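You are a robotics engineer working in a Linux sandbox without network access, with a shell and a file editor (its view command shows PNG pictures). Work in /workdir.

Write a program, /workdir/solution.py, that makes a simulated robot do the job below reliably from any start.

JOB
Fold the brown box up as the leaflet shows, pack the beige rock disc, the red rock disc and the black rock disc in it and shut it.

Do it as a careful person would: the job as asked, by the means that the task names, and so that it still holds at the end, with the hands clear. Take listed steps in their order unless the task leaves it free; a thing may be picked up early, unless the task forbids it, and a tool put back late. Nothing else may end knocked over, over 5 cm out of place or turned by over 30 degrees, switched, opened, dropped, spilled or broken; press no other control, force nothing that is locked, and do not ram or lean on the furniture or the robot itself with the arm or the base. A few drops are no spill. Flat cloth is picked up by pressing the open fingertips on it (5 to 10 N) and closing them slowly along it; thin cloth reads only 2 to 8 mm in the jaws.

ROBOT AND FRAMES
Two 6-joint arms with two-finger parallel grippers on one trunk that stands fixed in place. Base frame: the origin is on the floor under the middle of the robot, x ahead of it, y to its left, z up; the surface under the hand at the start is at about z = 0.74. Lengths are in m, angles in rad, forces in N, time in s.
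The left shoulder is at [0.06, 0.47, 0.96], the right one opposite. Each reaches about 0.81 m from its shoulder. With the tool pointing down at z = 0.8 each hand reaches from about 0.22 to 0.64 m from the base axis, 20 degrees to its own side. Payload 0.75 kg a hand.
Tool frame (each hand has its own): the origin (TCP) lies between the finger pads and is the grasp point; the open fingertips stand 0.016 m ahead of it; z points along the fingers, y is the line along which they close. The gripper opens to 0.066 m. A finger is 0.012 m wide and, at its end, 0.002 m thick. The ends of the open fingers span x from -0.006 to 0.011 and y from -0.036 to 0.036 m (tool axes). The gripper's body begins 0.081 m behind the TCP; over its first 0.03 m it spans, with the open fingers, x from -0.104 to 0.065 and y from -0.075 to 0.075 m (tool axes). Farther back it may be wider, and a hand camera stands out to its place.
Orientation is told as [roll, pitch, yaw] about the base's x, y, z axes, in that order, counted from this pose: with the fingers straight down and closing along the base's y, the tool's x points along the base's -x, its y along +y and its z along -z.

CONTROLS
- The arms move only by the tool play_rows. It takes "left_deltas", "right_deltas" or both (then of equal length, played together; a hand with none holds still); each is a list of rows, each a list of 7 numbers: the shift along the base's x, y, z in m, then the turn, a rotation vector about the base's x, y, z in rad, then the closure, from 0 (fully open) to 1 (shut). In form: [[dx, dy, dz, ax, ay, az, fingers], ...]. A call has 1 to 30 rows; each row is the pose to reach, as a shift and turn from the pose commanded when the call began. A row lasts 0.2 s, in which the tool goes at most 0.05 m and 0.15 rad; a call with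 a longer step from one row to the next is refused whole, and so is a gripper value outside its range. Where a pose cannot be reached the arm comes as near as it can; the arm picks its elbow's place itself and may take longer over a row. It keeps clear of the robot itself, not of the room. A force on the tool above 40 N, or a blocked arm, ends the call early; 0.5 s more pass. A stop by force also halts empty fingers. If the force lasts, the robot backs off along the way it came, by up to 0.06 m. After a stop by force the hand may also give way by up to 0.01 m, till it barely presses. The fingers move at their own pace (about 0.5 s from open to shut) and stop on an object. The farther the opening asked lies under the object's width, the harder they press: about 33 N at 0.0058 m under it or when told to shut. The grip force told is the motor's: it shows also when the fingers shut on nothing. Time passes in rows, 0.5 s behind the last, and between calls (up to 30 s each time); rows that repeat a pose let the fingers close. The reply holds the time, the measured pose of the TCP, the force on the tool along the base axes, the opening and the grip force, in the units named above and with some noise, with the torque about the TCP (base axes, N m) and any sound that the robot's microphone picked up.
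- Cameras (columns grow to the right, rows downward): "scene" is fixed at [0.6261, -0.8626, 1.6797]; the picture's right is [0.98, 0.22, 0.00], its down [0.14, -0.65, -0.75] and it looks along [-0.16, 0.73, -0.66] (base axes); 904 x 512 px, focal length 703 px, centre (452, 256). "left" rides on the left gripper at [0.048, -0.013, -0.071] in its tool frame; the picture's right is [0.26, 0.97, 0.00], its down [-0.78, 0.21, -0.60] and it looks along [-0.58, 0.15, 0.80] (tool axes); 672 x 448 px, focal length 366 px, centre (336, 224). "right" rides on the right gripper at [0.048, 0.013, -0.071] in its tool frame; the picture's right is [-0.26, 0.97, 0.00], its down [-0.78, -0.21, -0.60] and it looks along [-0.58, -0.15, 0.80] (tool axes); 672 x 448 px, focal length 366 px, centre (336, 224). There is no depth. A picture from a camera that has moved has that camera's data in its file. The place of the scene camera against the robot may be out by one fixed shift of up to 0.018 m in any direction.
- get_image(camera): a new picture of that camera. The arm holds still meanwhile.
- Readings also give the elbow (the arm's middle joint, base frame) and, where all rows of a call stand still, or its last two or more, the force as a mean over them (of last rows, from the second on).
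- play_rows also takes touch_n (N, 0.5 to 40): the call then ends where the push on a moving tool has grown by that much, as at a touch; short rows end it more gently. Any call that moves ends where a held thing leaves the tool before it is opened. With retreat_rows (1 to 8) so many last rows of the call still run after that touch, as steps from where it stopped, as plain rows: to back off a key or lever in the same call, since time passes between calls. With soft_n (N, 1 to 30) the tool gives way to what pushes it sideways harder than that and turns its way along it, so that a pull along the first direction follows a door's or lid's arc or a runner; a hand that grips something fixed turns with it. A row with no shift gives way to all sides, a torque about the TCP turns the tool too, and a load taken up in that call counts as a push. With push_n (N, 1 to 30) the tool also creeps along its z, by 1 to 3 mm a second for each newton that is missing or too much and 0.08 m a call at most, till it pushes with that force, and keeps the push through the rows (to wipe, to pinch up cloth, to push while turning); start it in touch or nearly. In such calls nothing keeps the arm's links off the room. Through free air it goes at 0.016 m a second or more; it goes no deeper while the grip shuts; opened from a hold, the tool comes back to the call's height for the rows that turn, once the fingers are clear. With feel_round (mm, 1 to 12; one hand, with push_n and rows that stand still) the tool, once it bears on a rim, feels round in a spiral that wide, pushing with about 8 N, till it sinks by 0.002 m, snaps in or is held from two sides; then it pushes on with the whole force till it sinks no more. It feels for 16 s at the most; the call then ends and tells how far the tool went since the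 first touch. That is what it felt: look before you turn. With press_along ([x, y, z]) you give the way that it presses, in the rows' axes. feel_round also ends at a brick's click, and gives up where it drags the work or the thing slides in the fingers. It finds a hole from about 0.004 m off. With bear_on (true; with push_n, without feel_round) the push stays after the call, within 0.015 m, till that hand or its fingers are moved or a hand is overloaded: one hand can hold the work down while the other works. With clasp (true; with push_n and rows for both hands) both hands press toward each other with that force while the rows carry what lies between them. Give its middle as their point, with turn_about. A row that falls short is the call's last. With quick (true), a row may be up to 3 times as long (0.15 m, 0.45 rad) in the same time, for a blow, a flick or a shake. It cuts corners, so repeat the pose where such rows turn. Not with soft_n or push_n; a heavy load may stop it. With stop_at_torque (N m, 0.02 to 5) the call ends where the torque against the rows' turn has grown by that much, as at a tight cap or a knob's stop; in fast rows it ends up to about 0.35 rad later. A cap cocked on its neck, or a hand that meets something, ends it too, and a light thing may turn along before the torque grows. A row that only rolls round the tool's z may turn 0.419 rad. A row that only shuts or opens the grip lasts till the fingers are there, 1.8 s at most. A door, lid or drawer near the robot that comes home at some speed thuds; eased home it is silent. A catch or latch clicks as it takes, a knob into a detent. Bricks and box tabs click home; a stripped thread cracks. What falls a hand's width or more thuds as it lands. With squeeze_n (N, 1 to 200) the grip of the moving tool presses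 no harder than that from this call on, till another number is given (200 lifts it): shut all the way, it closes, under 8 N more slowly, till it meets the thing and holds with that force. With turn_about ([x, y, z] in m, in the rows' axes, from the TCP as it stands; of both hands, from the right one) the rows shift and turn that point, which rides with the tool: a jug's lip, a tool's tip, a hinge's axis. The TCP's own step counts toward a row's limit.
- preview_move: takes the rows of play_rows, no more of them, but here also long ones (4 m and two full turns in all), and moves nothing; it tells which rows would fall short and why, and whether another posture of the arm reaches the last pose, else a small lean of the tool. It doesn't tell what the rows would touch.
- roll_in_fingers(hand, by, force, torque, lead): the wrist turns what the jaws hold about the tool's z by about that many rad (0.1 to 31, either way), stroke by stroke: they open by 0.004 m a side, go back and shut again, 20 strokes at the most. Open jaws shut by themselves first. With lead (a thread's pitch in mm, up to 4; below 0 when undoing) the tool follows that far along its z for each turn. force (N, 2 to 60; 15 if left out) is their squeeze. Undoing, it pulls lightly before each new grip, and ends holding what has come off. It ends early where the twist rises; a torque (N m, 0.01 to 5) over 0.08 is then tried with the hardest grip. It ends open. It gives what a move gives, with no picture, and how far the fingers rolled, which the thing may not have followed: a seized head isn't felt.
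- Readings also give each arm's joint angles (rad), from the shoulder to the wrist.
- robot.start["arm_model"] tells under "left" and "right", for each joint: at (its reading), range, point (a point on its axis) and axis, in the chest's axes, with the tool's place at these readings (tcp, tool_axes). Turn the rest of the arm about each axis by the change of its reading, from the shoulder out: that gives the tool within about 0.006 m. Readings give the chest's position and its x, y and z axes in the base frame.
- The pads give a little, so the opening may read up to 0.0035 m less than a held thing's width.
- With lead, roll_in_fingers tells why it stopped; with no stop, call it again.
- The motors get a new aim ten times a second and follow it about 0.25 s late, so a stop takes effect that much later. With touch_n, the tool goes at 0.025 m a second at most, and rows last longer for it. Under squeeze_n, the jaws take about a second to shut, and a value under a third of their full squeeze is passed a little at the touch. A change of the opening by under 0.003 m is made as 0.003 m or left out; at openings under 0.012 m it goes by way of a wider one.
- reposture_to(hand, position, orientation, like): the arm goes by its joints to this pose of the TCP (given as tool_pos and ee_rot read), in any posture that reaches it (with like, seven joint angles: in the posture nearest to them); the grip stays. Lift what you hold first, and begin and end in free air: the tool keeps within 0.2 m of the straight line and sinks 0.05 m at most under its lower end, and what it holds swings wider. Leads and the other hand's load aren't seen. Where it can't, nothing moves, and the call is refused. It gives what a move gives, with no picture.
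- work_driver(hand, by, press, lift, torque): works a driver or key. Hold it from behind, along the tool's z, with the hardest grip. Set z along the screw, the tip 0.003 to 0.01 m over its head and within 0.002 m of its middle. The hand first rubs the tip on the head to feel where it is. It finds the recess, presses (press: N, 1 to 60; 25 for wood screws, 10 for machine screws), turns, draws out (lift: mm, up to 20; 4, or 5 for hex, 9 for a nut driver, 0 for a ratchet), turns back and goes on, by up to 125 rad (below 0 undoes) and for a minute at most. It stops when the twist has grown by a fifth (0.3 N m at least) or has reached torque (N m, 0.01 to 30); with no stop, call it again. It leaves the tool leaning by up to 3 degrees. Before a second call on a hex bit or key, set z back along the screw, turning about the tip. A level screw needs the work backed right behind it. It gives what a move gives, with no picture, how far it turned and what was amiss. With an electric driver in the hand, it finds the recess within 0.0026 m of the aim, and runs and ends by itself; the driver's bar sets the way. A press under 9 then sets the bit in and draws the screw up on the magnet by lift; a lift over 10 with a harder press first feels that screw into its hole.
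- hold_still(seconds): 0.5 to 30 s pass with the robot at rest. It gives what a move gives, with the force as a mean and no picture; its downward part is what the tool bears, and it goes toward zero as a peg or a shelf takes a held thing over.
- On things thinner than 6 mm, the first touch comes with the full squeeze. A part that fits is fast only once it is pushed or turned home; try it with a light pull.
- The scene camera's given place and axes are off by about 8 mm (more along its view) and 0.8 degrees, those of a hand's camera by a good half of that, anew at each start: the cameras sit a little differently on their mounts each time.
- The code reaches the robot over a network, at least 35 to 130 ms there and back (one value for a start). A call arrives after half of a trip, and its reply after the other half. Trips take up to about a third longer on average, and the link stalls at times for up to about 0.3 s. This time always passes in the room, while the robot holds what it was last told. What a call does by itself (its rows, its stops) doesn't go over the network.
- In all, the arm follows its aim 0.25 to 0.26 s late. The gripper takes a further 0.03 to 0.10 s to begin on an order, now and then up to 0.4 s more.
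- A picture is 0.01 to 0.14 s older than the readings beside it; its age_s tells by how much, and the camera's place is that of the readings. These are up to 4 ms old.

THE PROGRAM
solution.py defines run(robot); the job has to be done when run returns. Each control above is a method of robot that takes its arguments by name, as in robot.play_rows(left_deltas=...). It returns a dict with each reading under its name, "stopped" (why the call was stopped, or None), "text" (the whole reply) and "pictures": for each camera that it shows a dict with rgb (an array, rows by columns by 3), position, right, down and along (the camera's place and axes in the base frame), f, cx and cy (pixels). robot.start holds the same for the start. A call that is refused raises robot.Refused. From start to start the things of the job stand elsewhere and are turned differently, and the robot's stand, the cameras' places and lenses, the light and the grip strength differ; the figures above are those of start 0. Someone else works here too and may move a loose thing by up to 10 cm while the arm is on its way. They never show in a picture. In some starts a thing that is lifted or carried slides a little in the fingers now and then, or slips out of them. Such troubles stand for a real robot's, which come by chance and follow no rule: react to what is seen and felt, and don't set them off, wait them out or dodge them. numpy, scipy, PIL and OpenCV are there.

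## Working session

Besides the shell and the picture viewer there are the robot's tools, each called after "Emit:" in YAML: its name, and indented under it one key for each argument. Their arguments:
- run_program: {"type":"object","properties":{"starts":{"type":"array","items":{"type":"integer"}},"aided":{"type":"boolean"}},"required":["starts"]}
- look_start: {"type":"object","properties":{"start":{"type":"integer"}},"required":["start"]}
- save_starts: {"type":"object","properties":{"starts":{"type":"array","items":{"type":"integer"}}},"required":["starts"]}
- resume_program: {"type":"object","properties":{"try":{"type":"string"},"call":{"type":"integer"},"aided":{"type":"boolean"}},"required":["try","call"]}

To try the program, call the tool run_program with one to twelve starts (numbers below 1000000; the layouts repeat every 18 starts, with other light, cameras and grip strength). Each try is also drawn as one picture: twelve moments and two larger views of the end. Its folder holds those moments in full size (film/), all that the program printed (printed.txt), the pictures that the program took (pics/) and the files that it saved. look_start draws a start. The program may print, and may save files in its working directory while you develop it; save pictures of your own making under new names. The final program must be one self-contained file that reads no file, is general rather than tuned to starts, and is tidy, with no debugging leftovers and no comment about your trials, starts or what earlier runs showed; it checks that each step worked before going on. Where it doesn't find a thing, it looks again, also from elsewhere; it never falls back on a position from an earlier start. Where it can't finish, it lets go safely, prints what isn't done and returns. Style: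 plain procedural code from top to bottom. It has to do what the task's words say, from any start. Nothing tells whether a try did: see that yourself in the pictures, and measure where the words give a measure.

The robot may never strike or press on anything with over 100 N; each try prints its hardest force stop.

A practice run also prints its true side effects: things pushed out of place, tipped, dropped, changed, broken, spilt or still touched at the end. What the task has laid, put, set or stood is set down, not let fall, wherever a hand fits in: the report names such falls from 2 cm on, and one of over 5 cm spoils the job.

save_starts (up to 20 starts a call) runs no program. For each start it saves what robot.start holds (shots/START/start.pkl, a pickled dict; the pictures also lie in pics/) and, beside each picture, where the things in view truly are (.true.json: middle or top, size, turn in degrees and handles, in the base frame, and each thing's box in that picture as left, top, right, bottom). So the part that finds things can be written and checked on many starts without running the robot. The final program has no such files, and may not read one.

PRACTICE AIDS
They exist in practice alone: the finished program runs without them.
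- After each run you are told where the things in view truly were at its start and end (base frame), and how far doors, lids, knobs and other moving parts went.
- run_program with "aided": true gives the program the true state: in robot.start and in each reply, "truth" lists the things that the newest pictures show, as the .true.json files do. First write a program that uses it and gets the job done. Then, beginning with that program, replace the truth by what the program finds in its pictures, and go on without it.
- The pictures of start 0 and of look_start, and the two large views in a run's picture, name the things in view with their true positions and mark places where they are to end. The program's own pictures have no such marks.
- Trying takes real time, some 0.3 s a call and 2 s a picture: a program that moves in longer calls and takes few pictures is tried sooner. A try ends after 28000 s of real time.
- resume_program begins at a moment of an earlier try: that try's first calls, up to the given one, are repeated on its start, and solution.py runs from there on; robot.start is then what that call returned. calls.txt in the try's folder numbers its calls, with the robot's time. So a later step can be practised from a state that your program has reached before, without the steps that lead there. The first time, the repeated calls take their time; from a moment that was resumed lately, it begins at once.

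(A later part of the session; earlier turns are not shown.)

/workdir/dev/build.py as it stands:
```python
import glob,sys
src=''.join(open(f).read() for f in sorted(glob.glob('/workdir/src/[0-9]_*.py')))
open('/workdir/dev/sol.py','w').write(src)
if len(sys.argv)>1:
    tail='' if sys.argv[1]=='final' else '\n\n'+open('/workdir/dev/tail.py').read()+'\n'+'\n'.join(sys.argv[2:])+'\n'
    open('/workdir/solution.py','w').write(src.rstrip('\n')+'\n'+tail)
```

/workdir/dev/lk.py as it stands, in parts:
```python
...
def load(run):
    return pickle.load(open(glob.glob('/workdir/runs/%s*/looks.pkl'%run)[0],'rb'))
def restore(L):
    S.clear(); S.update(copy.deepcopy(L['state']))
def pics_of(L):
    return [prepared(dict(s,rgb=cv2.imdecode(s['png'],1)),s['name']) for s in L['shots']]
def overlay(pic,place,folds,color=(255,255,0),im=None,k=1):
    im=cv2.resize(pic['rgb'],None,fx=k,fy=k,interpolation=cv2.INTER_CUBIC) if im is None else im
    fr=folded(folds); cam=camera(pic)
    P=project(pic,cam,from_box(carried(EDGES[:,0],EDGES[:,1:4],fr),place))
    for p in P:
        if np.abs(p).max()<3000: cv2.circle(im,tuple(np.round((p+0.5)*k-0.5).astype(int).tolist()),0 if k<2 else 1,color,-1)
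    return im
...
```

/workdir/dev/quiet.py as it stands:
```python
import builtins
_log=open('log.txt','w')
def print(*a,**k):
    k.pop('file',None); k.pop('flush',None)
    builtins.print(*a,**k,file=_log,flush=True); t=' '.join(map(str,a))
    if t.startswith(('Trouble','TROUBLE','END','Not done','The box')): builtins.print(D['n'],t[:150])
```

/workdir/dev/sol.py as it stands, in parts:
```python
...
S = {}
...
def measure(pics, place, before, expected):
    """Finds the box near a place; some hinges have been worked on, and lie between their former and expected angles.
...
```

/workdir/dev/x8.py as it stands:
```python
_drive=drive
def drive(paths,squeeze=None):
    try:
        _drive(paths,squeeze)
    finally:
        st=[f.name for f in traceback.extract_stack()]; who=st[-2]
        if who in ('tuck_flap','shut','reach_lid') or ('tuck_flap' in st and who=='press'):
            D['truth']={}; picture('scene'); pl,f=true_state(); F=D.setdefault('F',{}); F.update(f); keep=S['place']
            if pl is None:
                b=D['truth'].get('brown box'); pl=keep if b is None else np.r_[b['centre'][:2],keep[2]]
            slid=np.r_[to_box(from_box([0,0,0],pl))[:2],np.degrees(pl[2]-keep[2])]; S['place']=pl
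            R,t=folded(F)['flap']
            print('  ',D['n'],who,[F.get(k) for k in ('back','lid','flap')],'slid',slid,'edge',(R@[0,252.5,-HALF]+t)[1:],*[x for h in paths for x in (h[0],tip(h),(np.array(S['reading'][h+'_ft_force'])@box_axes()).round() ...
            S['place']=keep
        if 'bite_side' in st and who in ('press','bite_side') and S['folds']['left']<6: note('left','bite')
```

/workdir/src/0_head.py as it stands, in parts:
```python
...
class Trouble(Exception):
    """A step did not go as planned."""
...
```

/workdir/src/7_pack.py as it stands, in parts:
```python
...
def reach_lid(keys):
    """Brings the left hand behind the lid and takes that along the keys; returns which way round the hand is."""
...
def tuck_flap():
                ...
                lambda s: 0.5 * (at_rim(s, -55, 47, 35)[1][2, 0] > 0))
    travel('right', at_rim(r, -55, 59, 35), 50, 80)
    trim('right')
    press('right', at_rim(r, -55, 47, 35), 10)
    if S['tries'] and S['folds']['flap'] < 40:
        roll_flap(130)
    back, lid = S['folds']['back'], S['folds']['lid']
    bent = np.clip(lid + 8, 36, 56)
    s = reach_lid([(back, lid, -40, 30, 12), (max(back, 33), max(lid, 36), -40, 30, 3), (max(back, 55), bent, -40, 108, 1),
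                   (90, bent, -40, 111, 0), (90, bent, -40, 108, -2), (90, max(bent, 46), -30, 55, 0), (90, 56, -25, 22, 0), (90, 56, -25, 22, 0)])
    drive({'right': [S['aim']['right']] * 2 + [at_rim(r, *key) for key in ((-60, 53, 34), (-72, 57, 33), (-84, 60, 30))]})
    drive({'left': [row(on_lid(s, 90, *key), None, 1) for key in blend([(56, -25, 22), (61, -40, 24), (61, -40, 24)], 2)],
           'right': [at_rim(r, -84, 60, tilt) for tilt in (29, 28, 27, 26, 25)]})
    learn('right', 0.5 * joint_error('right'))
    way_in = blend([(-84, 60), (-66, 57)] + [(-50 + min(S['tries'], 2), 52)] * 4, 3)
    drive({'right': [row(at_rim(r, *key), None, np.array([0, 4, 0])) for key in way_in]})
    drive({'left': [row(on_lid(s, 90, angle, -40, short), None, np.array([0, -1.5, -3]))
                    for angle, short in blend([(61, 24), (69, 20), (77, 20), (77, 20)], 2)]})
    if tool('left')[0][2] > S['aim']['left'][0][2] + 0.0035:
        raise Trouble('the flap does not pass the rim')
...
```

```bash
cd /workdir; cat dev/tail.py; ls runs | tail -20; sed -n 55,110p runs/150_start426/calls.txt | cut -c1-220; grep -n "" runs/150_start426/log.txt | head -50 | cut -c1-260
```

```text
# ================= development tail =================
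import pickle, copy, time, traceback, os
np.set_printoptions(precision=1, suppress=True, linewidth=230)
D = dict(n=0, looks=[], states={}, truth={}, shots=[], use_truth=False, resume=None, job=None, stop_after=None, first=0, depth=0, keep=True)
TRUE_NAMES = {'left side': 'left', 'right side': 'right', 'front wall': 'front', 'wall top': 'top', 'inner wall': 'inner',
              'back wall': 'back', 'lid flap': 'flap', 'left lid wing': 'left wing', 'right lid wing': 'right wing'}
_call, _look, _run = call, look, run


def call(name, **arguments):
    D['n'] += 1
    try:
        reply = _call(name, **arguments)
    except S['robot'].Refused:
        D['n'] -= 1
        raise
    if name == 'get_image':
        for t in reply.get('truth') or []:
            D['truth'][t['name'] if t['name'] != 'rock disc' else 'disc %d' % len(D['truth'])] = t
        c = arguments['camera']; shot = reply['pictures'][c]
        D['shots'].append(dict({k: v for k, v in shot.items() if k != 'rgb'}, name=c, joints=None if c == 'scene' else joints(c),
                               png=cv2.imencode('.png', shot['rgb'])[1]))
    else:
        extra = [l for l in reply['text'].split('\n') if not l.startswith(('t:', 'left_', 'right_', 'chest', 'left joints', 'right joints', 'stops so far', 'stopped in'))]
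        if reply['stopped'] or extra:
            print('      >>', D['n'], name, reply['stopped'], extra)
    return reply


def true_state():
    T = D['truth']
    folds = {TRUE_NAMES.get(k[10:], k[10:]): t['now'] for k, t in T.items() if 'now' in t and k.startswith('brown box ')}
    pairs = [(p, T[n].get('pivot', T[n]['centre'])[:2]) for n, p in (('brown box', (0, 0)), ('brown box right side', (.0965, 0)), ('brown box left side', (-.0965, 0)),
             ('brown box front wall', (0, -.0615)), ('brown box back wall', (0, .0615))) if n in T]
    if len(pairs) < 3:
        return None, folds
    A, B = (np.array(v) for v in zip(*pairs)); a, b = A - A.mean(0), B - B.mean(0)
    y = np.arctan2((a[:, 0] * b[:, 1] - a[:, 1] * b[:, 0]).sum(), (a * b).sum())
    return np.r_[B.mean(0) - turn(UP, y)[:2, :2] @ A.mean(0), y], folds


def snapshot():
    return copy.deepcopy({k: ({a: b for a, b in v.items() if a not in ('pictures', 'truth')} if k == 'reading' else v) for k, v in S.items() if k != 'robot'})


def look(expected={}, *a, **k):
    before = snapshot(); D['truth'], D['shots'] = {}, []; t = time.process_time(); trouble = None
    try:
        _look(expected, *a, **k)
    except Trouble as e:
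        trouble = e
    for c in ('scene', 'left') if D['use_truth'] else ():
        if not any(s['name'] == c for s in D['shots']):
            picture(c)
    place, folds = true_state()
    if D['keep']:
        D['looks'].append(dict(n=D['n'], by=sys_name(), state=before, expected=dict(expected), shots=D['shots'], place=place, folds=folds,
                               discs=[t['centre'] for k, t in D['truth'].items() if k.startswith('disc ') and 'tray' not in k]))
    old = D.setdefault('folds', {}); shown = {n: '%.0f' % v + ('(%+.0f)' % (S['folds'][n] - v) if abs(S['folds'][n] - v) > 2.5 else '') for n, v in folds.items()
                                              if abs(v - old.get(n, 0)) > 1.5 or (abs(S['folds'][n] - v) > 8 and not D['use_truth'])}
    old.update({n: folds[n] for n in shown})
    k3 = np.array([1e3, 1e3, 57.3])
    print('    %d look' % D['n'], 'moved', (S['place'] if place is None or not D['use_truth'] else place) * k3 - before['place'] * k3,
          *(() if place is None or D['use_truth'] else ('err', (S['place'] - place) * k3)),
          ', '.join(n + ' ' + v for n, v in shown.items()) if folds else {n: round(S['folds'][n]) for n in expected}, 'cpu %.1f' % (time.process_time() - t), *[f for f in [D.pop('fits', [1])] if min(f) < 0.9])
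    if D['use_truth']:
        S['folds'].update(folds)
        S['place'] = S['place'] if place is None else place
    elif trouble:
        raise trouble


def sys_name():
    return traceback.extract_stack()[-3].name


def traced(f):
    def g(*a, **k):
        if f.__name__ not in ('drive',):
            D['states'][D['n']] = D['states'].get(D['n']) or snapshot()
        print('%d t=%.0f %s%s' % (D['n'], S['reading'].get('t', 0), f.__name__, tuple(np.round(x * [1, 1, 57.3 if f.__name__ in ('carry', 'drag') else 1], 3).tolist() if isinstance(x, np.ndarray) else x for x in a if not callable(x))), flush=True)
        return f(*a, **k)
    return g


for _n in D.get('traced', 'overlook drag hold carry bite_side crease_side roll_ear tuck_ear raise_front roll_front click_front take_front raise_lid take_wing tuck_wing roll_flap pack_disc withdraw'.split()):
    globals()[_n] = traced(globals()[_n])
STEPS = tuple((t, traced(f), *x) for t, f, *x in STEPS)


def note(hand, tag=''):
    w = opening(hand)
    print('      .', D['n'], tag, hand, tip(hand, w / 2), tip(hand, -w / 2), 'w %.1f' % w, 'F', np.array(S['reading'][hand + '_ft_force']) @ box_axes(),
          'err', (tool(hand)[0] - S['aim'][hand][0]) @ box_axes() * 1e3)


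_grip, _press, _begin, _calibrate = grip, press, begin, calibrate


def grip(hand, force):
    w = _grip(hand, force); print('      grip %s %.1f' % (hand, w), (tool(hand)[0] - S['aim'][hand][0]) @ box_axes() * 1e3); return w


def calibrate(pics):
    D['looks'].append(dict(n=D['n'], by='calibrate', state=snapshot(), shots=D['shots']))
    _calibrate(pics); place, _ = true_state()
    print('calibrated', {h: np.degrees(S['calibration'][h][:6]) for h in HANDS}, S['place'] * [1e3, 1e3, 57.3], '' if place is None else (S['place'] - place) * [1e3, 1e3, 57.3])


_spot, _measure = spot_disc, measure


def spot_disc(pic, colour):
    foot = _spot(pic, colour); T = [np.array(t['centre']) for k, t in D['truth'].items() if k.startswith('disc ') and 'tray' not in k and 'leaflet' not in k]
    print('      spot', colour, pic['name'], None if foot is None else (foot * 1e3, to_box(foot), min(((foot - t)[:2] * 1e3 for t in T[::-1]), key=np.linalg.norm, default=None)))
    return foot


def measure(*a):
    out = _measure(*a); D.setdefault('fits', []).append(round(float(out[0]), 2)); return out


def begin(robot):
    if not D['resume']:
        return _begin(robot)
    folder, D['n'] = D['resume']
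    S.update(pickle.load(open('/workdir/runs/%s/states.pkl' % folder, 'rb'))[D['n']], robot=robot)


def run(robot):
    global STEPS
    STEPS = STEPS[D['first']:D['stop_after']]
    try:
        if D['job']:
            begin(robot); D['job']()
        else:
            _run(robot)
    except Trouble as e:
        print('TROUBLE', e)
    except Exception:
        traceback.print_exc(file=__import__('sys').stdout)
    D['states'][D['n']] = snapshot()
    print('END calls', D['n'], 't', S['reading'].get('t'))
    pickle.dump(D['states'], open('states.pkl', 'wb')); pickle.dump(D['looks'], open('looks.pkl', 'wb'))
142_start429
142_start430
142_start431
143_start420
144_start420
145_start420
146_start430
147_start430
148_start430
149_start430
150_start420
150_start426
150_start430
151_start430
152_start426
153_start430
154_start430
155_start430
156_start430
157_start430
55 94.8 s play_rows
56 95.0 s get_image
57 95.1 s get_image
58 95.6 s get_image
59 100.4 s play_rows
60 101.5 s play_rows
61 102.5 s play_rows
62 103.5 s play_rows
63 105.5 s play_rows
64 109.6 s play_rows
65 110.6 s play_rows
66 112.3 s play_rows
67 114.1 s play_rows
68 116.0 s play_rows
69 117.2 s hold_still
70 118.4 s play_rows
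71 119.6 s play_rows
72 121.4 s play_rows
73 122.4 s play_rows
74 123.3 s reposture_to
75 126.3 s play_rows
76 128.1 s play_rows
77 129.1 s play_rows
78 129.9 s reposture_to
79 134.4 s play_rows
80 134.5 s get_image
81 134.6 s get_image
82 135.1 s get_image
83 135.2 s get_image
84 138.7 s play_rows
85 138.8 s get_image
86 139.0 s get_image
87 139.7 s get_image
88 145.4 s play_rows
89 146.6 s play_rows
90 147.6 s play_rows
91 148.7 s play_rows
92 150.7 s play_rows
93 154.8 s play_rows
94 155.9 s play_rows
95 157.0 s hold_still
96 158.2 s play_rows
97 159.4 s play_rows
98 161.4 s play_rows
99 162.4 s play_rows
100 163.2 s reposture_to
101 166.3 s play_rows
102 168.3 s play_rows
103 169.3 s play_rows
104 170.1 s reposture_to
105 175.4 s play_rows
106 175.5 s get_image
107 175.6 s get_image
108 176.6 s get_image
109 176.8 s get_image
110 180.2 s play_rows
1:0 t=0 survey()
2:7 t=8 overlook('left', [0.352, 0.092, 0.74], 0.4)
3:calibrated {'left': array([ 0.8,  0.4,  0.2, -3.8,  2.7,  1.1]), 'right': array([ 1. , -0.1, -0.1, -1.4,  1.2,  1.4])} [305.7  96.2 -54.1] [-8.3  2.2  0.4]
4:    42 look moved [-0.5 -0.2 -0.1] err [-8.7  1.8  0.3]  cpu 0.5
5:42 t=72 fold_sides()
6:44 t=72 overlook('left', [0.305, 0.096, 0.74], np.float64(0.2210975861938428))
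7:    47 look moved [ 0.1 -0.5  0. ] err [-8.7  1.5  0.4] left 0(-8) cpu 1.5
8:48 t=81 drag([0.35, 0.095, -54.199],)
9:    57 look moved [-4.8 -2.3  0.3] err [-9.   1.9  0.4] left 0(-8) cpu 0.4
10:58 t=95 hold('right', (100, -75), [(140, 30), (120, 30), (100, 35), (140, 20), (120, 20), (105, 45)], 44, 14)
11:63 t=106 bite_side('left', 0)
12:      . 66 bite left [-145.    -0.5   -2.1] [-80.1  -0.5   0.8] w 65.0 F [ 5.2  0.4 20. ] err [-1.3 -0.6 -1.4]
13:      . 67 bite left [-139.3   -0.4   -1.6] [-81.1  -0.2   0.7] w 58.3 F [-5.2 -0.  19.8] err [-1.4 -0.4 -1.4]
14:      >> 68 play_rows stopped in row 7 (left hand): the force on the tool passed its limit at 40 N (the readings are from after the stop); the commanded pose is now the measured one []
15:      . 68 bite left [-140.7   -0.1   -1.8] [-88.5  -0.1   3. ] w 52.5 F [ 0.3 -0.3  6.7] err [-24.9  -0.1 -16.4]
16:Trouble while folding the sides: stopped in row 7 (left hand): the force on the tool passed its limit at 40 N (the readings are from after the stop); the commanded pose is now the measured one
17:68 t=116 withdraw()
18:    81 look moved [ 0.3 -0.1 -0. ] err [-8.7  1.6  0.3]  cpu 0.4
19:81 t=134 fold_sides()
20:83 t=134 overlook('left', [0.346, 0.093, 0.74], np.float64(0.22144133893451423))
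21:    86 look moved [-0.  -0.3 -0. ] err [-8.7  1.4  0.3] left 0(-20) cpu 1.4
22:87 t=139 hold('right', (100, -75), [(140, 30), (120, 30), (100, 35), (140, 20), (120, 20), (105, 45)], 44, 14)
23:92 t=151 bite_side('left', 0)
24:      >> 94 play_rows stopped in row 2 (left hand): the force on the tool passed its limit at 44 N (the readings are from after the stop); the commanded pose is now the measured one []
25:Trouble while folding the sides: stopped in row 2 (left hand): the force on the tool passed its limit at 44 N (the readings are from after the stop); the commanded pose is now the measured one
26:94 t=156 withdraw()
27:    107 look moved [-0.1 -0.1  0.1] err [-8.5  2.   0.7] left 0(-20) cpu 1.0
28:107 t=175 fold_sides()
29:109 t=175 overlook('left', [0.345, 0.092, 0.74], np.float64(0.22153966912233428))
30:    112 look moved [-0.  -0.2 -0. ] err [-8.8  1.8  0.4]  cpu 1.4
31:113 t=180 hold('right', (100, -75), [(140, 30), (120, 30), (100, 35), (140, 20), (120, 20), (105, 45)], 44, 14)
32:118 t=192 bite_side('left', 0)
33:      . 123 bite left [-144.5    0.8   -1.8] [-79.    1.    1.2] w 65.5 F [ 5.   0.8 16.5] err [-0.4  0.8 -1.1]
34:      . 124 bite left [-140.1    0.7   -1.6] [-81.6   0.9   0.7] w 58.6 F [-3.5 -0.9 15.7] err [-1.9  0.8 -1.4]
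35:      . 125 bite left [-127.1    1.6   29.6] [-92.    1.5   2. ] w 44.7 F [-19.1  -0.1  16.7] err [-8.3  1.5 -4.7]
36:      . 126 bite left [-142.8    0.2   18.4] [-79.1   0.3   1.9] w 65.8 F [ 6.4  0.5 -1.7] err [ 0.1  0.2 -1.4]
37:    129 look moved [ 0.9  0.1 -0.1] err [-8.5  1.3  0.2] left 20(-4) cpu 0.6
38:129 t=212 bite_side('left', 0)
39:    138 look moved [ 0.4 -0.5  0.1] err [-8.3  0.7  0.5] left 25(-5) cpu 0.6
40:138 t=230 bite_side('left', 0)
41:    149 look moved [ 0.1 -0.4  0.1] err [-8.2  0.3  0.6] left 40 cpu 0.6
42:149 t=251 bite_side('left', 0)
43:      >> 157 play_rows stopped in row 4 (left hand): the held thing left the tool; the commanded pose is now the measured one []
44:    162 look moved [ 0.2 -0.2 -0.2] err [-8.   0.6  0.5] left 77 cpu 0.7
45:167 t=287 carry([0.38, 0.165, -26.002],)
46:      grip left 2.0 [-0.5 -0.9 -1.3]
47:    176 look moved [-0.8 -8.1 -3. ] err [-9.   0.9  0.1]  cpu 1.8
48:178 t=313 hold('right', (15, -125), [(115, 48)], 50, 12)
49:183 t=325 bite_side('right', 0)
50:    194 look moved [-7.3  2.5  2.4] err [-9.   0.6  0.3] right 2 cpu 0.8
```

```bash
cd /workdir; cat src/4_look.py
```

```text
def angles(x):
    return dict(zip(HINGES, x[3:-6]))


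def view(pic, x):
    p, R = camera(pic)
    return (p, R) if pic['name'] == 'scene' else (p + x[-6:-3], from_rotvec(x[-3:]) @ R)


def refine(pics, x, prior, spread, reaches):
    """Fits the box to pictures. x holds its place, its hinges' angles and a small shift and turn of the hand's camera."""
    def residuals(x):
        frames = folded(angles(x))
        return np.concatenate([misfit(pic, view(pic, x), x[:3], frames, match) for pic, match in zip(pics, matches)]) / 2

    for reach in reaches:
        matches = [matched(pic, view(pic, x), x[:3], angles(x), reach) for pic in pics]
        x, information, _ = descend(residuals, x, prior, spread, 0.15 * reach + 0.1, 2)
    return x, np.sqrt(np.diag(np.linalg.inv(information + np.diag(spread ** -2.))))


def measure(pics, place, before, expected):
    """Finds the box near a place; some hinges have been worked on, and lie between their former and expected angles.

    Returns the share of its edges that agree with the pictures, its place, its folds and their doubts.
    """
    def votes(x):
        return np.hstack([agreement(pic, view(pic, x), x[:3], angles(x)) for pic in pics])

    def scan(x, k, low, high):
        return max((np.r_[x[:k], angle, x[k + 1:]] for angle in np.arange(low, high, 2.)),
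                   key=lambda x: votes(x)[1].sum() - 0.15 * abs(x[k] - prior[k]))

    prior = np.r_[place, [expected.get(name, before[name]) for name in HINGES], np.zeros(6)]
    spread = np.r_[0.02, 0.02, 0.1, [10 if name in expected else 2 if name in S['loose'] else 0.01 for name in HINGES],
                   [0.0015] * 3, [0.005] * 3]
    x, _ = refine(pics, prior, prior, spread, (14, 8, 4))
    for k, name in enumerate(HINGES, 3):
        if name in expected:
            x = scan(x, k, min(before[name], prior[k]) - 16, max(before[name], prior[k]) + 17)
            prior[k] = x[k]
    x, doubt = refine(pics, x, prior, spread, (6, 4, 2))
    for k, name in enumerate(HINGES, 3):
        panel, vote = votes(x)
        against = (vote[panel == NAMES.index(name)] < -0.5).sum()
        if name in S['loose'] and against > 5 and votes(other := scan(x, k, -30, 110))[1].sum() > vote.sum() + against:
            prior[k], spread[k] = other[k], 10
            x, doubt = refine(pics, other, prior, spread, (4, 2))
    vote = votes(x)[1]
    return vote.clip(0).sum() / (abs(vote).sum() + 10), x[:3], angles(x), angles(doubt)


def picture(name):
    shot = call('get_image', camera=name)['pictures'][name]
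    return prepared(dict(shot, joints=None if name == 'scene' else joints(name)), name)


def vantage(hand, point, distance, yaw, roll, pitch):
    """Pose from which a hand's camera looks at a point."""
    R = from_rotvec(UP * yaw) @ Rotation.from_euler('xy', [roll, pitch]).as_matrix() @ DOWN
    sight = unit([-0.422, 0.112 * SIDE[hand], 0.921])
    return point - R @ (sight * distance + [0.048, -0.013 * SIDE[hand], -0.071]), R


def card_points():
    return carried(EDGES[:, 0], EDGES[:, 1:4], folded(S['folds']))


def box_height():
    return card_points()[:, 2].max()


def clearance(poses, behind=0.05):
    """The least free space (mm) between the box and those parts of a hand that lie so far behind its fingertips."""
    card, balls = card_points(), BALLS[BALLS[:, 2] > behind]
    return min((np.linalg.norm(to_box(on_hand(pose, balls))[:, None] - card, axis=2) - balls[:, 3:] * 1e3).min()
               for pose in poses)


def overlook(hand, point, distance):
    """Takes a hand's camera to where it sees a point from above, if there is a way."""
    poses = [vantage(hand, point, distance, yaw, 0, pitch) for yaw in np.arange(-3, 3, 0.4) for pitch in (0, 0.2, 0.43)]
    for pose in sorted(poses, key=lambda pose: abs(inverse(hand, pose)[0] - joints(hand)).max() + pose[1][2, 2]):
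        if room(hand, pose) > 1 and min(room(hand, p) for p in reachable_route(hand, pose, box_height() + 40)) > 0.3:
            return travel(hand, pose, OPEN, box_height() + 40)


def look(expected={}, free=True, others=()):
    """Measures the box anew. If that leaves doubts, and the left hand is free, looks again from elsewhere.

    expected holds the angles that the last piece of work should have left; others are what else may have come of it.
    """
    def best(*starts):
        guesses = [(S['folds'], expected)] + [({**S['folds'], **other}, other) for other in others]
        return max((measure(pics, start, *guess) for start in starts for guess in guesses), key=lambda found: found[0])

    for attempt in range(bool(others), 3 if free else 1):
        if attempt == 1:
            overlook('left', from_box([0, 0.7 * max(box_height() - 50, 0), 0]), 0.22 + 0.0008 * box_height())
        if attempt == 2:
            park('left')
        pics = [picture('scene'), picture('left')]
        found = best(S['place'])
        if found[0] < 0.9:
            place = search_box(pics[0], np.degrees(S['place'][2]) + np.arange(-48, 49, 3))[1]
            found = max(found, best(found[1], place), key=lambda found: found[0])
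        fit, place, folds, doubt = found
        if fit > 0.85 and (attempt or all(doubt[name] < 2.5 for name in expected if name not in ('front', 'top', 'inner'))):
            break
    if fit < 0.7:
        raise Trouble('the box cannot be made out')
    S['place'], S['folds'] = place, folds


# ---------------------------------------------------------------- seeing the table and the discs

# For each piece of work: the panels that lie flat then, and where the box has to be for both arms to reach all of it.
# That is where a x + b y + c yaw + d > 0 (mm, degrees) for each of its (a, b, c, d); the sum is about the mm to spare.
WORK = {'first side': (NAMES, [(1, 0, -2.2, -412), (-0.66, 0.74, 0, 255), (0.6, -0.8, 0.6, -65), (1, 0, 0, -324)]),
        'ears': (NAMES, [(0.12, -0.23, 2.5, 103), (-0.66, 0.74, -0.39, 148), (1, -0.05, 0.16, -342),
                         (-0.71, 0.53, 1.2, 238), (0, 0, -2.6, -26), (0, -1, 0, 250)]),
        'front': ([name for name in NAMES if name not in HANDS and 'ear' not in name],
                  [(0.53, -0.03, 2.2, -91), (-0.47, -0.59, -1.72, 166), (0, 1, 0, -38), (0, 0, -2.6, -42)]),
        'lid': (['base', 'back', 'lid'],
                [(-0.42, -0.85, -0.8, 234), (-0.54, 0.28, 2.08, 224), (0.78, 0.62, -0.18, -285), (0, 0, -2.6, -42)])}
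PLACE_UNITS = np.array([1e3, 1e3, 180 / np.pi])


def hulls(mask, least):
    """Fills out the patches of a map that are larger than so many cells."""
    filled = np.zeros(mask.shape, np.uint8)
    patches = cv2.morphologyEx(mask.astype(np.uint8), cv2.MORPH_OPEN, np.ones((3, 3)))
    for contour in cv2.findContours(patches, cv2.RETR_EXTERNAL, cv2.CHAIN_APPROX_SIMPLE)[0]:
        if cv2.contourArea(contour) > least:
            cv2.fillPoly(filled, [cv2.convexHull(contour)], 1)
    return filled


def depth(mask):
    """How far (mm) each cell lies inside a mask; below 0 outside."""
    inside, outside = (cv2.distanceTransform(m, cv2.DIST_L2, 5) for m in (mask, 1 - mask))
    return (inside - outside) * MAP_CELL * 1e3


def map_table(pic):
    """Brings the maps of the table's top and of the other things on it up to date."""
    table, card, bright = (from_above(pic, pic[k]) for k in ('table', 'card', 'bright'))
    S['top'] = S['top'] | hulls((table > 0.5) | footprint(['base'], S['place']), 3000)
    S['things'] = hulls((table < 0.5) & ((S['things'] > 0) | (depth(S['top']) > 10) & (card < 0.5) & (bright > 0.9)), 100)


def spare(work, places):
    """By how many mm places for a piece of work are in reach, on the table and clear of other things."""
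    def least(field, names):
        x, y = EDGES[np.isin(EDGES[:, 0], [NAMES.index(name) for name in names])][::2, 1:3].T * 1e-3
        c, s = np.cos(places[:, 2:]), np.sin(places[:, 2:])
        spots = np.dstack([places[:, :1] + c * x - s * y, places[:, 1:2] + s * x + c * y])
        return sample(field, (spots - MAP_CORNER)[..., ::-1] / MAP_CELL).min(1)

    (flat, bounds), places = WORK[work], np.atleast_2d(places)
    reach = (np.c_[places * PLACE_UNITS, np.ones(len(places))] @ np.transpose(bounds)).min(1)
    return np.min([reach, least(depth(S['top']), ['base']) + 25, -least(depth(S['things']), flat) - 3], 0)


def has_handle():
    return max(S['folds'][side] for side in HANDS) > 50


def work_place(work):
    """The best place for a piece of work; the present one if it will do."""
    map_table(picture('scene'))
    places = np.vstack([S['place'], np.mgrid[290:411:5, 45:236:5, -40:-17:2].reshape(3, -1).T / PLACE_UNITS])
    if not has_handle():
        places[:, 2] = places[0, 2]
    margin, way = spare(work, places), np.linalg.norm((places - places[0]) * [1e3, 1e3, 150], axis=1)
    return places[np.argmax(np.minimum(margin, 24) - 0.02 * way + 14 * (way == 0))]


def disc_likeness(pic, mask):
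    """For each place on the table, how well a disc that stood there would explain a picture's mask (1 at best)."""
    lettering = cv2.getStructuringElement(cv2.MORPH_ELLIPSE, (11, 11))
    levels = [cv2.morphologyEx(from_above(pic, mask, height, 2), cv2.MORPH_CLOSE, lettering) for height in (0.004, 0.022)]
    radius = np.hypot(*(np.indices((31, 31)) - 15)) * 2
    inside, around = radius < 21, (radius > 21) & (radius < 29)
    return cv2.filter2D(np.minimum(*levels), -1, inside / inside.sum() - around / around.sum())


def spot_disc(pic, colour):
    """The middle of the foot of a disc of that colour; None if the picture shows none.

    From afar, card in the shade may pass for beige, so the scene camera is not asked about the box.
    """
    blur, yellow = (0.3, 0.07) if pic['name'] == 'scene' else (1.5, 0.08)
    red, warm, bright = (cv2.GaussianBlur(pic[k], (0, 0), blur) for k in ('red', 'warm', 'bright'))
    masks = {'beige': [(red > 0.25) & (red < 0.55) & (warm - 0.4 * red > yellow)], 'red': [(red > 0.45) & (warm < 0.15)],
             'black': [(red > 0.05) & (warm < -0.06) & (bright < limit) for limit in (0.6, 0.8, 1, 1.25)]}[colour]
    asked = pic['name'] != 'scene' or silhouette(pic, camera(pic), S['place'], folded(S['folds'])) == 0
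    score = np.max([disc_likeness(pic, mask & asked) for mask in masks], 0)
    cells = np.moveaxis(np.indices(score.shape), 0, -1) * MAP_CELL / 2 + MAP_CORNER
    score *= cv2.resize(S['top'], None, fx=2, fy=2) * (np.linalg.norm(cells - JOINT_POINTS[1, :2] * [1, -1], axis=2) < 0.8)
    if score.max() < 0.6:
        return None
    peak = (score > score.max() - 0.08) & (np.linalg.norm(cells - cells[score == score.max()][0], axis=2) < 0.01)
    return np.r_[cells[peak].mean(0), TABLE + 0.004]
```

```bash
cd /workdir; grep -l "" runs/*/log.txt | while read f; do grep -H "look" $f | grep -E "(left|right) -?[0-9]+\(-[0-9]+\)" | grep -E " (left|right) -?[0-5]\(-" ; done | cut -c1-200 | tail -40; grep -n "" runs/131_start316/log.txt | head -24 | cut -c1-200
```

```text
runs/150_start426/log.txt:    47 look moved [ 0.1 -0.5  0. ] err [-8.7  1.5  0.4] left 0(-8) cpu 1.5
runs/150_start426/log.txt:    57 look moved [-4.8 -2.3  0.3] err [-9.   1.9  0.4] left 0(-8) cpu 0.4
runs/150_start426/log.txt:    86 look moved [-0.  -0.3 -0. ] err [-8.7  1.4  0.3] left 0(-20) cpu 1.4
runs/150_start426/log.txt:    107 look moved [-0.1 -0.1  0.1] err [-8.5  2.   0.7] left 0(-20) cpu 1.0
1:0 t=0 survey()
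2:7 t=8 overlook('left', [0.348, 0.117, 0.74], 0.4)
3:calibrated {'left': array([-0.2, -0.3,  0.1,  1.9,  0.2, -1.5]), 'right': array([ 0.3, -0.2,  0.3, -0.8,  0.2, -1.7])} [316.9  99.2 -53.4] [-2.7 -2.  -0. ]
4:    42 look moved [-0.2 -0.2 -0. ] err [-3.1 -2.3 -0.1]  cpu 0.4
5:42 t=66 fold_sides()
6:44 t=66 overlook('left', [0.317, 0.099, 0.74], np.float64(0.22115595446810407))
7:    47 look moved [ 0.  -0.1  0.1] err [-2.9 -2.4  0. ]  cpu 1.5
8:48 t=74 drag([0.35, 0.1, -53.322],)
9:    57 look moved [-8.2 -4.  -0.6] err [-2.8 -2.6 -0.5]  cpu 0.5
10:58 t=86 hold('right', (100, -75), [(140, 30), (120, 30), (100, 35), (140, 20), (120, 20), (105, 45)], 44, 14)
11:63 t=96 bite_side('left', 0)
12:      >> 68 play_rows stopped in row 3 (left hand): the force on the tool passed its limit at 59 N (the readings are from after the stop); the commanded pose is now the measured one []
13:Trouble while folding the sides: stopped in row 3 (left hand): the force on the tool passed its limit at 59 N (the readings are from after the stop); the commanded pose is now the measured one
14:68 t=106 withdraw()
15:    81 look moved [ 1.2 -2.3 -0. ] err [-3.3 -2.6 -0.4]  cpu 0.4
16:81 t=124 fold_sides()
17:    83 look moved [ 0.1  0.  -0. ] err [-3.2 -2.6 -0.4]  cpu 0.7
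18:84 t=124 hold('right', (100, -75), [(140, 30), (120, 30), (100, 35), (140, 20), (120, 20), (105, 45)], 44, 14)
19:89 t=135 bite_side('left', 0)
20:    98 look moved [0.3 0.4 0. ] err [-2.6 -2.1 -0.1] left 22 cpu 0.7
21:98 t=152 bite_side('left', 0)
22:    109 look moved [ 0.1 -0.6  0.1] err [-2.6 -2.8 -0. ] left 40 cpu 0.7
23:109 t=171 bite_side('left', 0)
24:    121 look moved [ 0.3 -0.2  0. ] err [-2.3 -2.7  0.1] left 77, left back ear -4 cpu 0.8
```

```bash
cd /workdir; ls runs/150_start426/pics | head -70 | tr '\n' ' '; cat runs/142_start426/printed.txt | cut -c1-200; cat dev/lk.py
```

```text
000_left.json 000_left.png 000_right.json 000_right.png 000_scene.json 000_scene.png 008_scene.json 008_scene.png 010_left.json 010_left.png 013_left.json 013_left.png 015_left.json 015_left.png 018_left.json 018_left.png 020_left.json 020_left.png 023_left.json 023_left.png 025_left.json 025_left.png 028_left.json 028_left.png 032_right.json 032_right.png 034_right.json 034_right.png 037_right.json 037_right.png 039_right.json 039_right.png 041_right.json 041_right.png 044_right.json 044_right.png 046_right.json 046_right.png 049_scene.json 049_scene.png 050_scene.json 050_scene.png 051_left.json 051_left.png 052_scene.json 052_scene.png 053_left.json 053_left.png 055_scene.json 055_scene.png 056_left.json 056_left.png 057_scene.json 057_scene.png 067_scene.json 067_scene.png 068_left.json 068_left.png 069_scene.json 069_scene.png 096_scene.json 096_scene.png 097_left.json 097_left.png 098_scene.json 098_scene.png 099_left.json 099_left.png 101_scene.json 101_scene.png Trouble while folding the sides: stopped in row 6 (left hand): the force on the tool passed its limit at 45 N (the readings are from after the stop); the commanded pose is now the measured one
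Trouble while folding the sides: stopped in row 2 (left hand): the force on the tool passed its limit at 53 N (the readings are from after the stop); the commanded pose is now the measured one
Trouble while folding the sides: stopped in row 2 (left hand): the force on the tool passed its limit at 48 N (the readings are from after the stop); the commanded pose is now the measured one
Trouble while folding the sides: stopped in row 2 (left hand): the force on the tool passed its limit at 43 N (the readings are from after the stop); the commanded pose is now the measured one
Trouble while folding the sides: stopped in row 5 (left hand): the force on the tool passed its limit at 48 N (the readings are from after the stop); the commanded pose is now the measured one
Trouble while folding the sides: stopped in row 2 (left hand): the force on the tool passed its limit at 50 N (the readings are from after the stop); the commanded pose is now the measured one
Not done: folding the sides, folding the ears, folding the front wall, folding the back wall, folding the wings and the flap, packing the discs, shutting the box
import sys,pickle,time,copy; sys.path.insert(0,'/workdir/dev')
import sol; from sol import *
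np.set_printoptions(precision=1,suppress=True,linewidth=220)
import glob
def load(run):
    return pickle.load(open(glob.glob('/workdir/runs/%s*/looks.pkl'%run)[0],'rb'))
def restore(L):
    S.clear(); S.update(copy.deepcopy(L['state']))
def pics_of(L):
    return [prepared(dict(s,rgb=cv2.imdecode(s['png'],1)),s['name']) for s in L['shots']]
def overlay(pic,place,folds,color=(255,255,0),im=None,k=1):
    im=cv2.resize(pic['rgb'],None,fx=k,fy=k,interpolation=cv2.INTER_CUBIC) if im is None else im
    fr=folded(folds); cam=camera(pic)
    P=project(pic,cam,from_box(carried(EDGES[:,0],EDGES[:,1:4],fr),place))
    for p in P:
        if np.abs(p).max()<3000: cv2.circle(im,tuple(np.round((p+0.5)*k-0.5).astype(int).tolist()),0 if k<2 else 1,color,-1)
    return im
def crop(pic,im,place,k=1,size=(330,260)):
    if pic['name']!='scene': return cv2.resize(im,(int(size[1]*k*1.5),size[1]*k),interpolation=cv2.INTER_AREA)
    c=project(pic,camera(pic),from_box([0,45,20],place))*k; w,h=size[0]*k,size[1]*k
    return cv2.getRectSubPix(im,(w,h),(round(c[0])+0.5,round(c[1])+0.5))
def sheet(rows,name):
    W=max(sum(i.shape[1] for i in r) for r in rows)
    cv2.imwrite('/workdir/'+name,np.vstack([np.pad(np.hstack(r),((0,0),(0,W-sum(i.shape[1] for i in r)),(0,0))) for r in rows])[...,::-1])
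if __name__=='__main__':
    Ls=load(sys.argv[1]); ns=[int(a) for a in sys.argv[2:]]; tiles=[]
    for L in Ls:
        if L['by']=='calibrate' or L['n'] not in ns: continue
        restore(L); folds={**S['folds'],**L['folds']}; place=S['place'] if L['place'] is None else L['place']
        for pic in pics_of(L):
            t=crop(pic,pic['rgb'].copy(),place); cv2.putText(t,str(L['n']),(3,15),0,0.5,(255,255,0)); tiles.append(t)
    sheet([tiles[i:i+4] for i in range(0,len(tiles),4)],'v.png')
```

```bash
cd /workdir; python3 dev/build.py; cat > dev/t105.py <<'E'
from lk import *
Ls=load('150_start426')
tiles=[]
for L in Ls:
    if L['n']==86:
        restore(L); pics=pics_of(L); print([p['name'] for p in pics], L['expected'], S['folds']['left'])
        f=measure(pics[-2:],S['place'],S['folds'],L['expected']); print(f[0],f[2]['left'],f[3]['left'])
        p=pics[-1]
        im=overlay(p,f[1],f[2],k=2); tiles.append(im)
cv2.imwrite('/workdir/v.png',np.hstack(tiles)[...,::-1])
E
cd dev && python3 t105.py
```

```text
['scene', 'left', 'scene', 'left', 'scene'] {'left': np.float64(-7.832213847343467), 'right': np.float64(0.3800546756969815)} -7.832213847343467
0.9588643251809138 -20.01920971898244 9.028569773883351
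```

View /workdir/v.png

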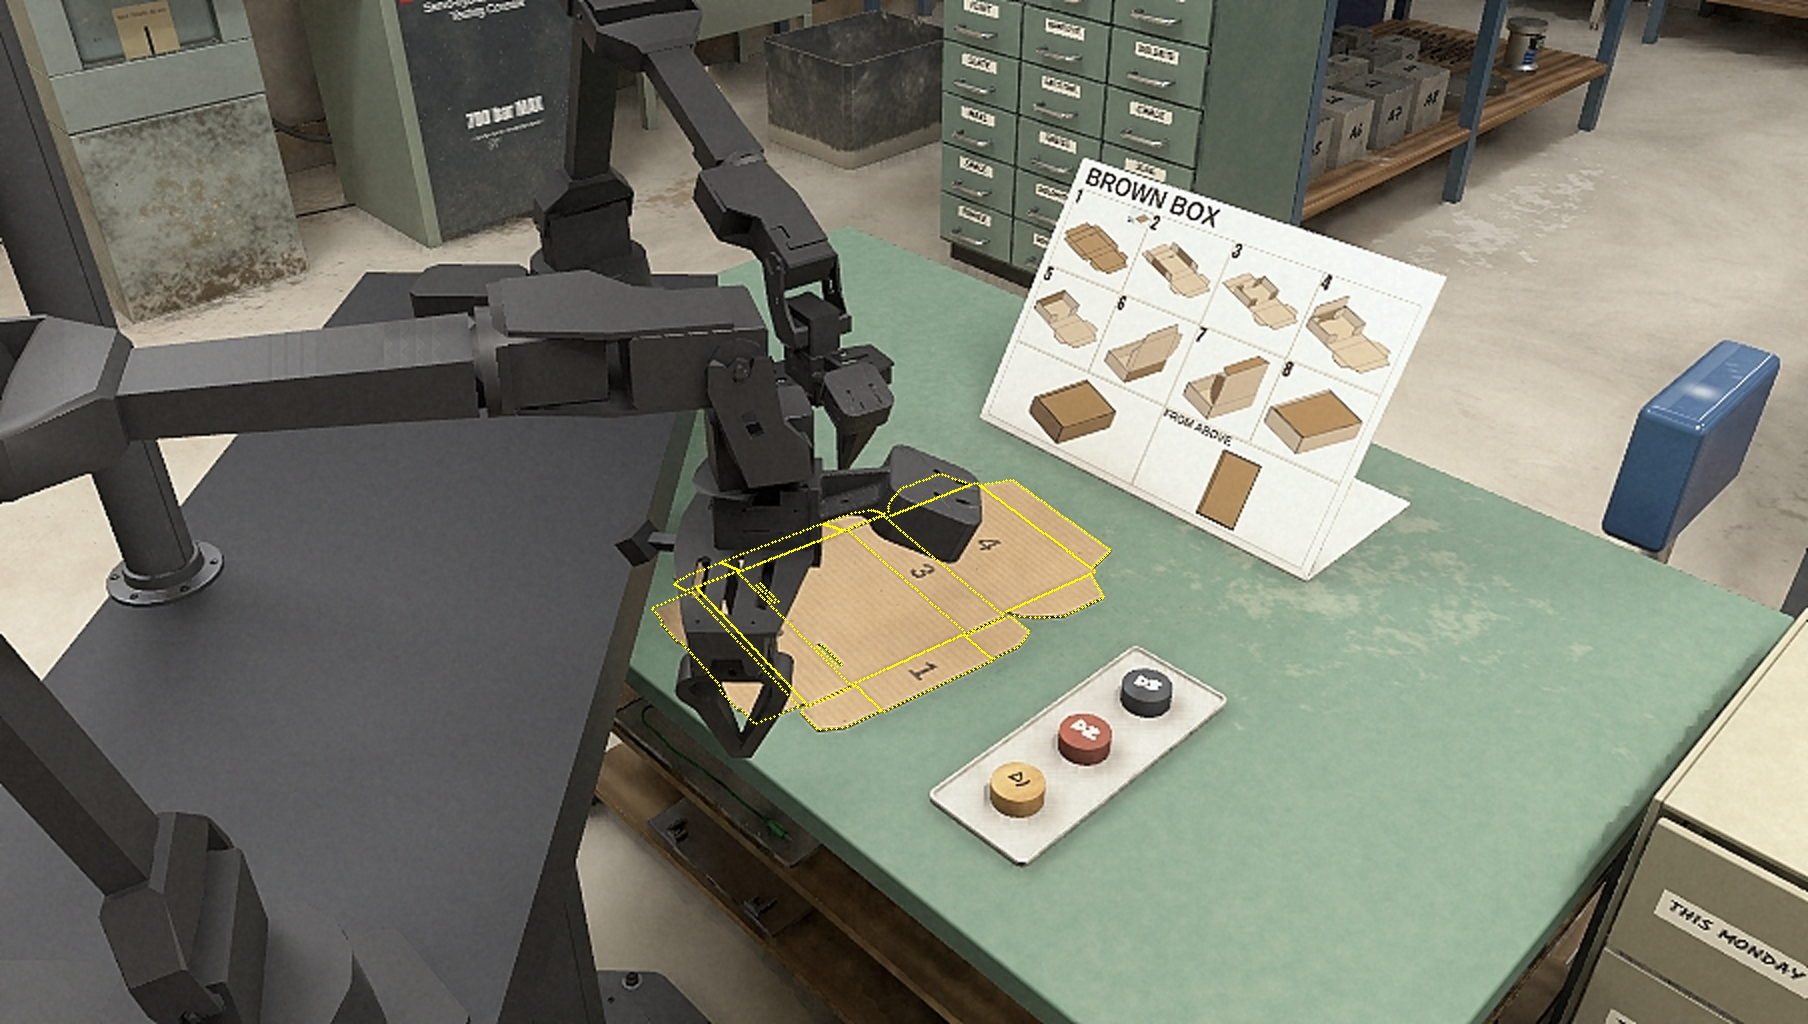

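```bash
cd /workdir; python3 - <<'E'
p='src/4_look.py'
s=open(p).read()
old="""        raise Trouble('the box cannot be made out')
    S['place'], S['folds'] = place, folds
"""
new="""        raise Trouble('the box cannot be made out')
    above_table = {wall: max(folds[wall], 0) for wall in ('left', 'right', 'front', 'back')}
    S['place'], S['folds'] = place, {**folds, **above_table}
"""
assert old in s
open(p,'w').write(s.replace(old,new))
E
python3 dev/build.py final; cp solution.py dev/final_v3.py; awk 'length>130' solution.py; python3 -m pyflakes solution.py 2>&1 | head; python3 -c "import solution"; wc -l solution.py; cat src/0_head.py
```

```text
                   (90, bent, -40, 111, 0), (90, bent, -40, 108, -2), (90, max(bent, 46), -30, 55, 0), (90, 56, -25, 22, 0), (90, 56, -25, 22, 0)])
python3.13: No module named pyflakes
1767 solution.py
"""Folds the brown mailer box, packs the three rock discs into it and shuts it.

Places on the box are told in its own frame, in mm and degrees: the origin lies on the table under the middle of
the base, X runs to the right side wall and Y toward the lid. A hinge reads 0 when flat and 90 when folded.
Card springs back by about two fifths, so every hinge is bent well past the angle at which it has to stay.
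Poses in the base frame are pairs of a position (m) and a rotation matrix.
"""
import re
from itertools import product

import cv2
import numpy as np
from scipy.optimize import least_squares
from scipy.spatial.transform import Rotation

HANDS = ('left', 'right')
OTHER = {'left': 'right', 'right': 'left'}
SIDE = {'left': 1, 'right': -1}
UP = np.array([0., 0., 1.])
TABLE = 0.74
S = {}


class Trouble(Exception):
    """A step did not go as planned."""


# ---------------------------------------------------------------- small geometry

def sin(degrees):
    return np.sin(np.radians(degrees))


def cos(degrees):
    return np.cos(np.radians(degrees))


def unit(v):
    return np.asarray(v, float) / np.linalg.norm(v)


def turn(axis, angle):
    """Rotation by angle (rad) about a unit axis."""
    K = np.array([[0, -axis[2], axis[1]], [axis[2], 0, -axis[0]], [-axis[1], axis[0], 0]])
    return np.eye(3) + np.sin(angle) * K + (1 - np.cos(angle)) * K @ K


def from_rotvec(w):
    return Rotation.from_rotvec(w).as_matrix()


def to_rotvec(R):
    return Rotation.from_matrix(R).as_rotvec()


def axes(z, y):
    """Tool axes with the fingers along z that close along y."""
    z = unit(z)
    y = unit(np.asarray(y, float) - z * np.dot(y, z))
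    return np.c_[np.cross(y, z), y, z]


def heading(azimuth):
    return np.array([cos(azimuth), sin(azimuth), 0])


def lean(azimuth, tilt):
    """Direction of fingers that point down, with their tips swung out toward the azimuth."""
    return heading(azimuth) * sin(tilt) - UP * cos(tilt)


def blend(keys, steps):
    """Straight runs through the key rows, in which no column changes by more than its step."""
    keys = np.array(keys, float)
    rows = [keys[0]]
    for a, b in zip(keys[:-1], keys[1:]):
        n = max(1, int(np.ceil((abs(b - a) / steps).max() - 1e-9)))
        rows += [a + (b - a) * k / n for k in range(1, n + 1)]
    return rows


def between(a, b, step, swing=0.09, least=1):
    """Poses on the straight way from a (left out) to b."""
    d, w = b[0] - a[0], to_rotvec(b[1] @ a[1].T)
    n = int(max(least, np.ceil(np.linalg.norm(d) / step), np.ceil(np.linalg.norm(w) / swing)))
    return [(a[0] + d * k / n, from_rotvec(w * k / n) @ a[1]) for k in range(1, n + 1)]


def shifted(pose, by):
    return pose[0] + by, pose[1]
```

```bash
cd /workdir; python3 - <<'E'
p='src/7_pack.py'
s=open(p).read()
old=s[s.index("    s = reach_lid([(back, lid, -40, 30, 12)"):s.index("    drive({'right': [S['aim']['right']] * 2")]
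new="""    s = reach_lid([(back, lid, -40, 30, 12), (max(back, 33), max(lid, 36), -40, 30, 3), (max(back, 55), bent, -40, 108, 1),
                   (90, bent, -40, 111, 0), (90, bent, -40, 108, -2), (90, max(bent, 46), -30, 55, 0),
                   (90, 56, -25, 22, 0), (90, 56, -25, 22, 0)])
"""
open(p,'w').write(s.replace(old,new))
E
python3 dev/build.py final; cp solution.py dev/final_v3.py; awk 'length>130' solution.py;  python3 dev/build.py dev "$(cat dev/quiet.py)" "$(cat dev/x8.py)"
```

```text
(no output)
```

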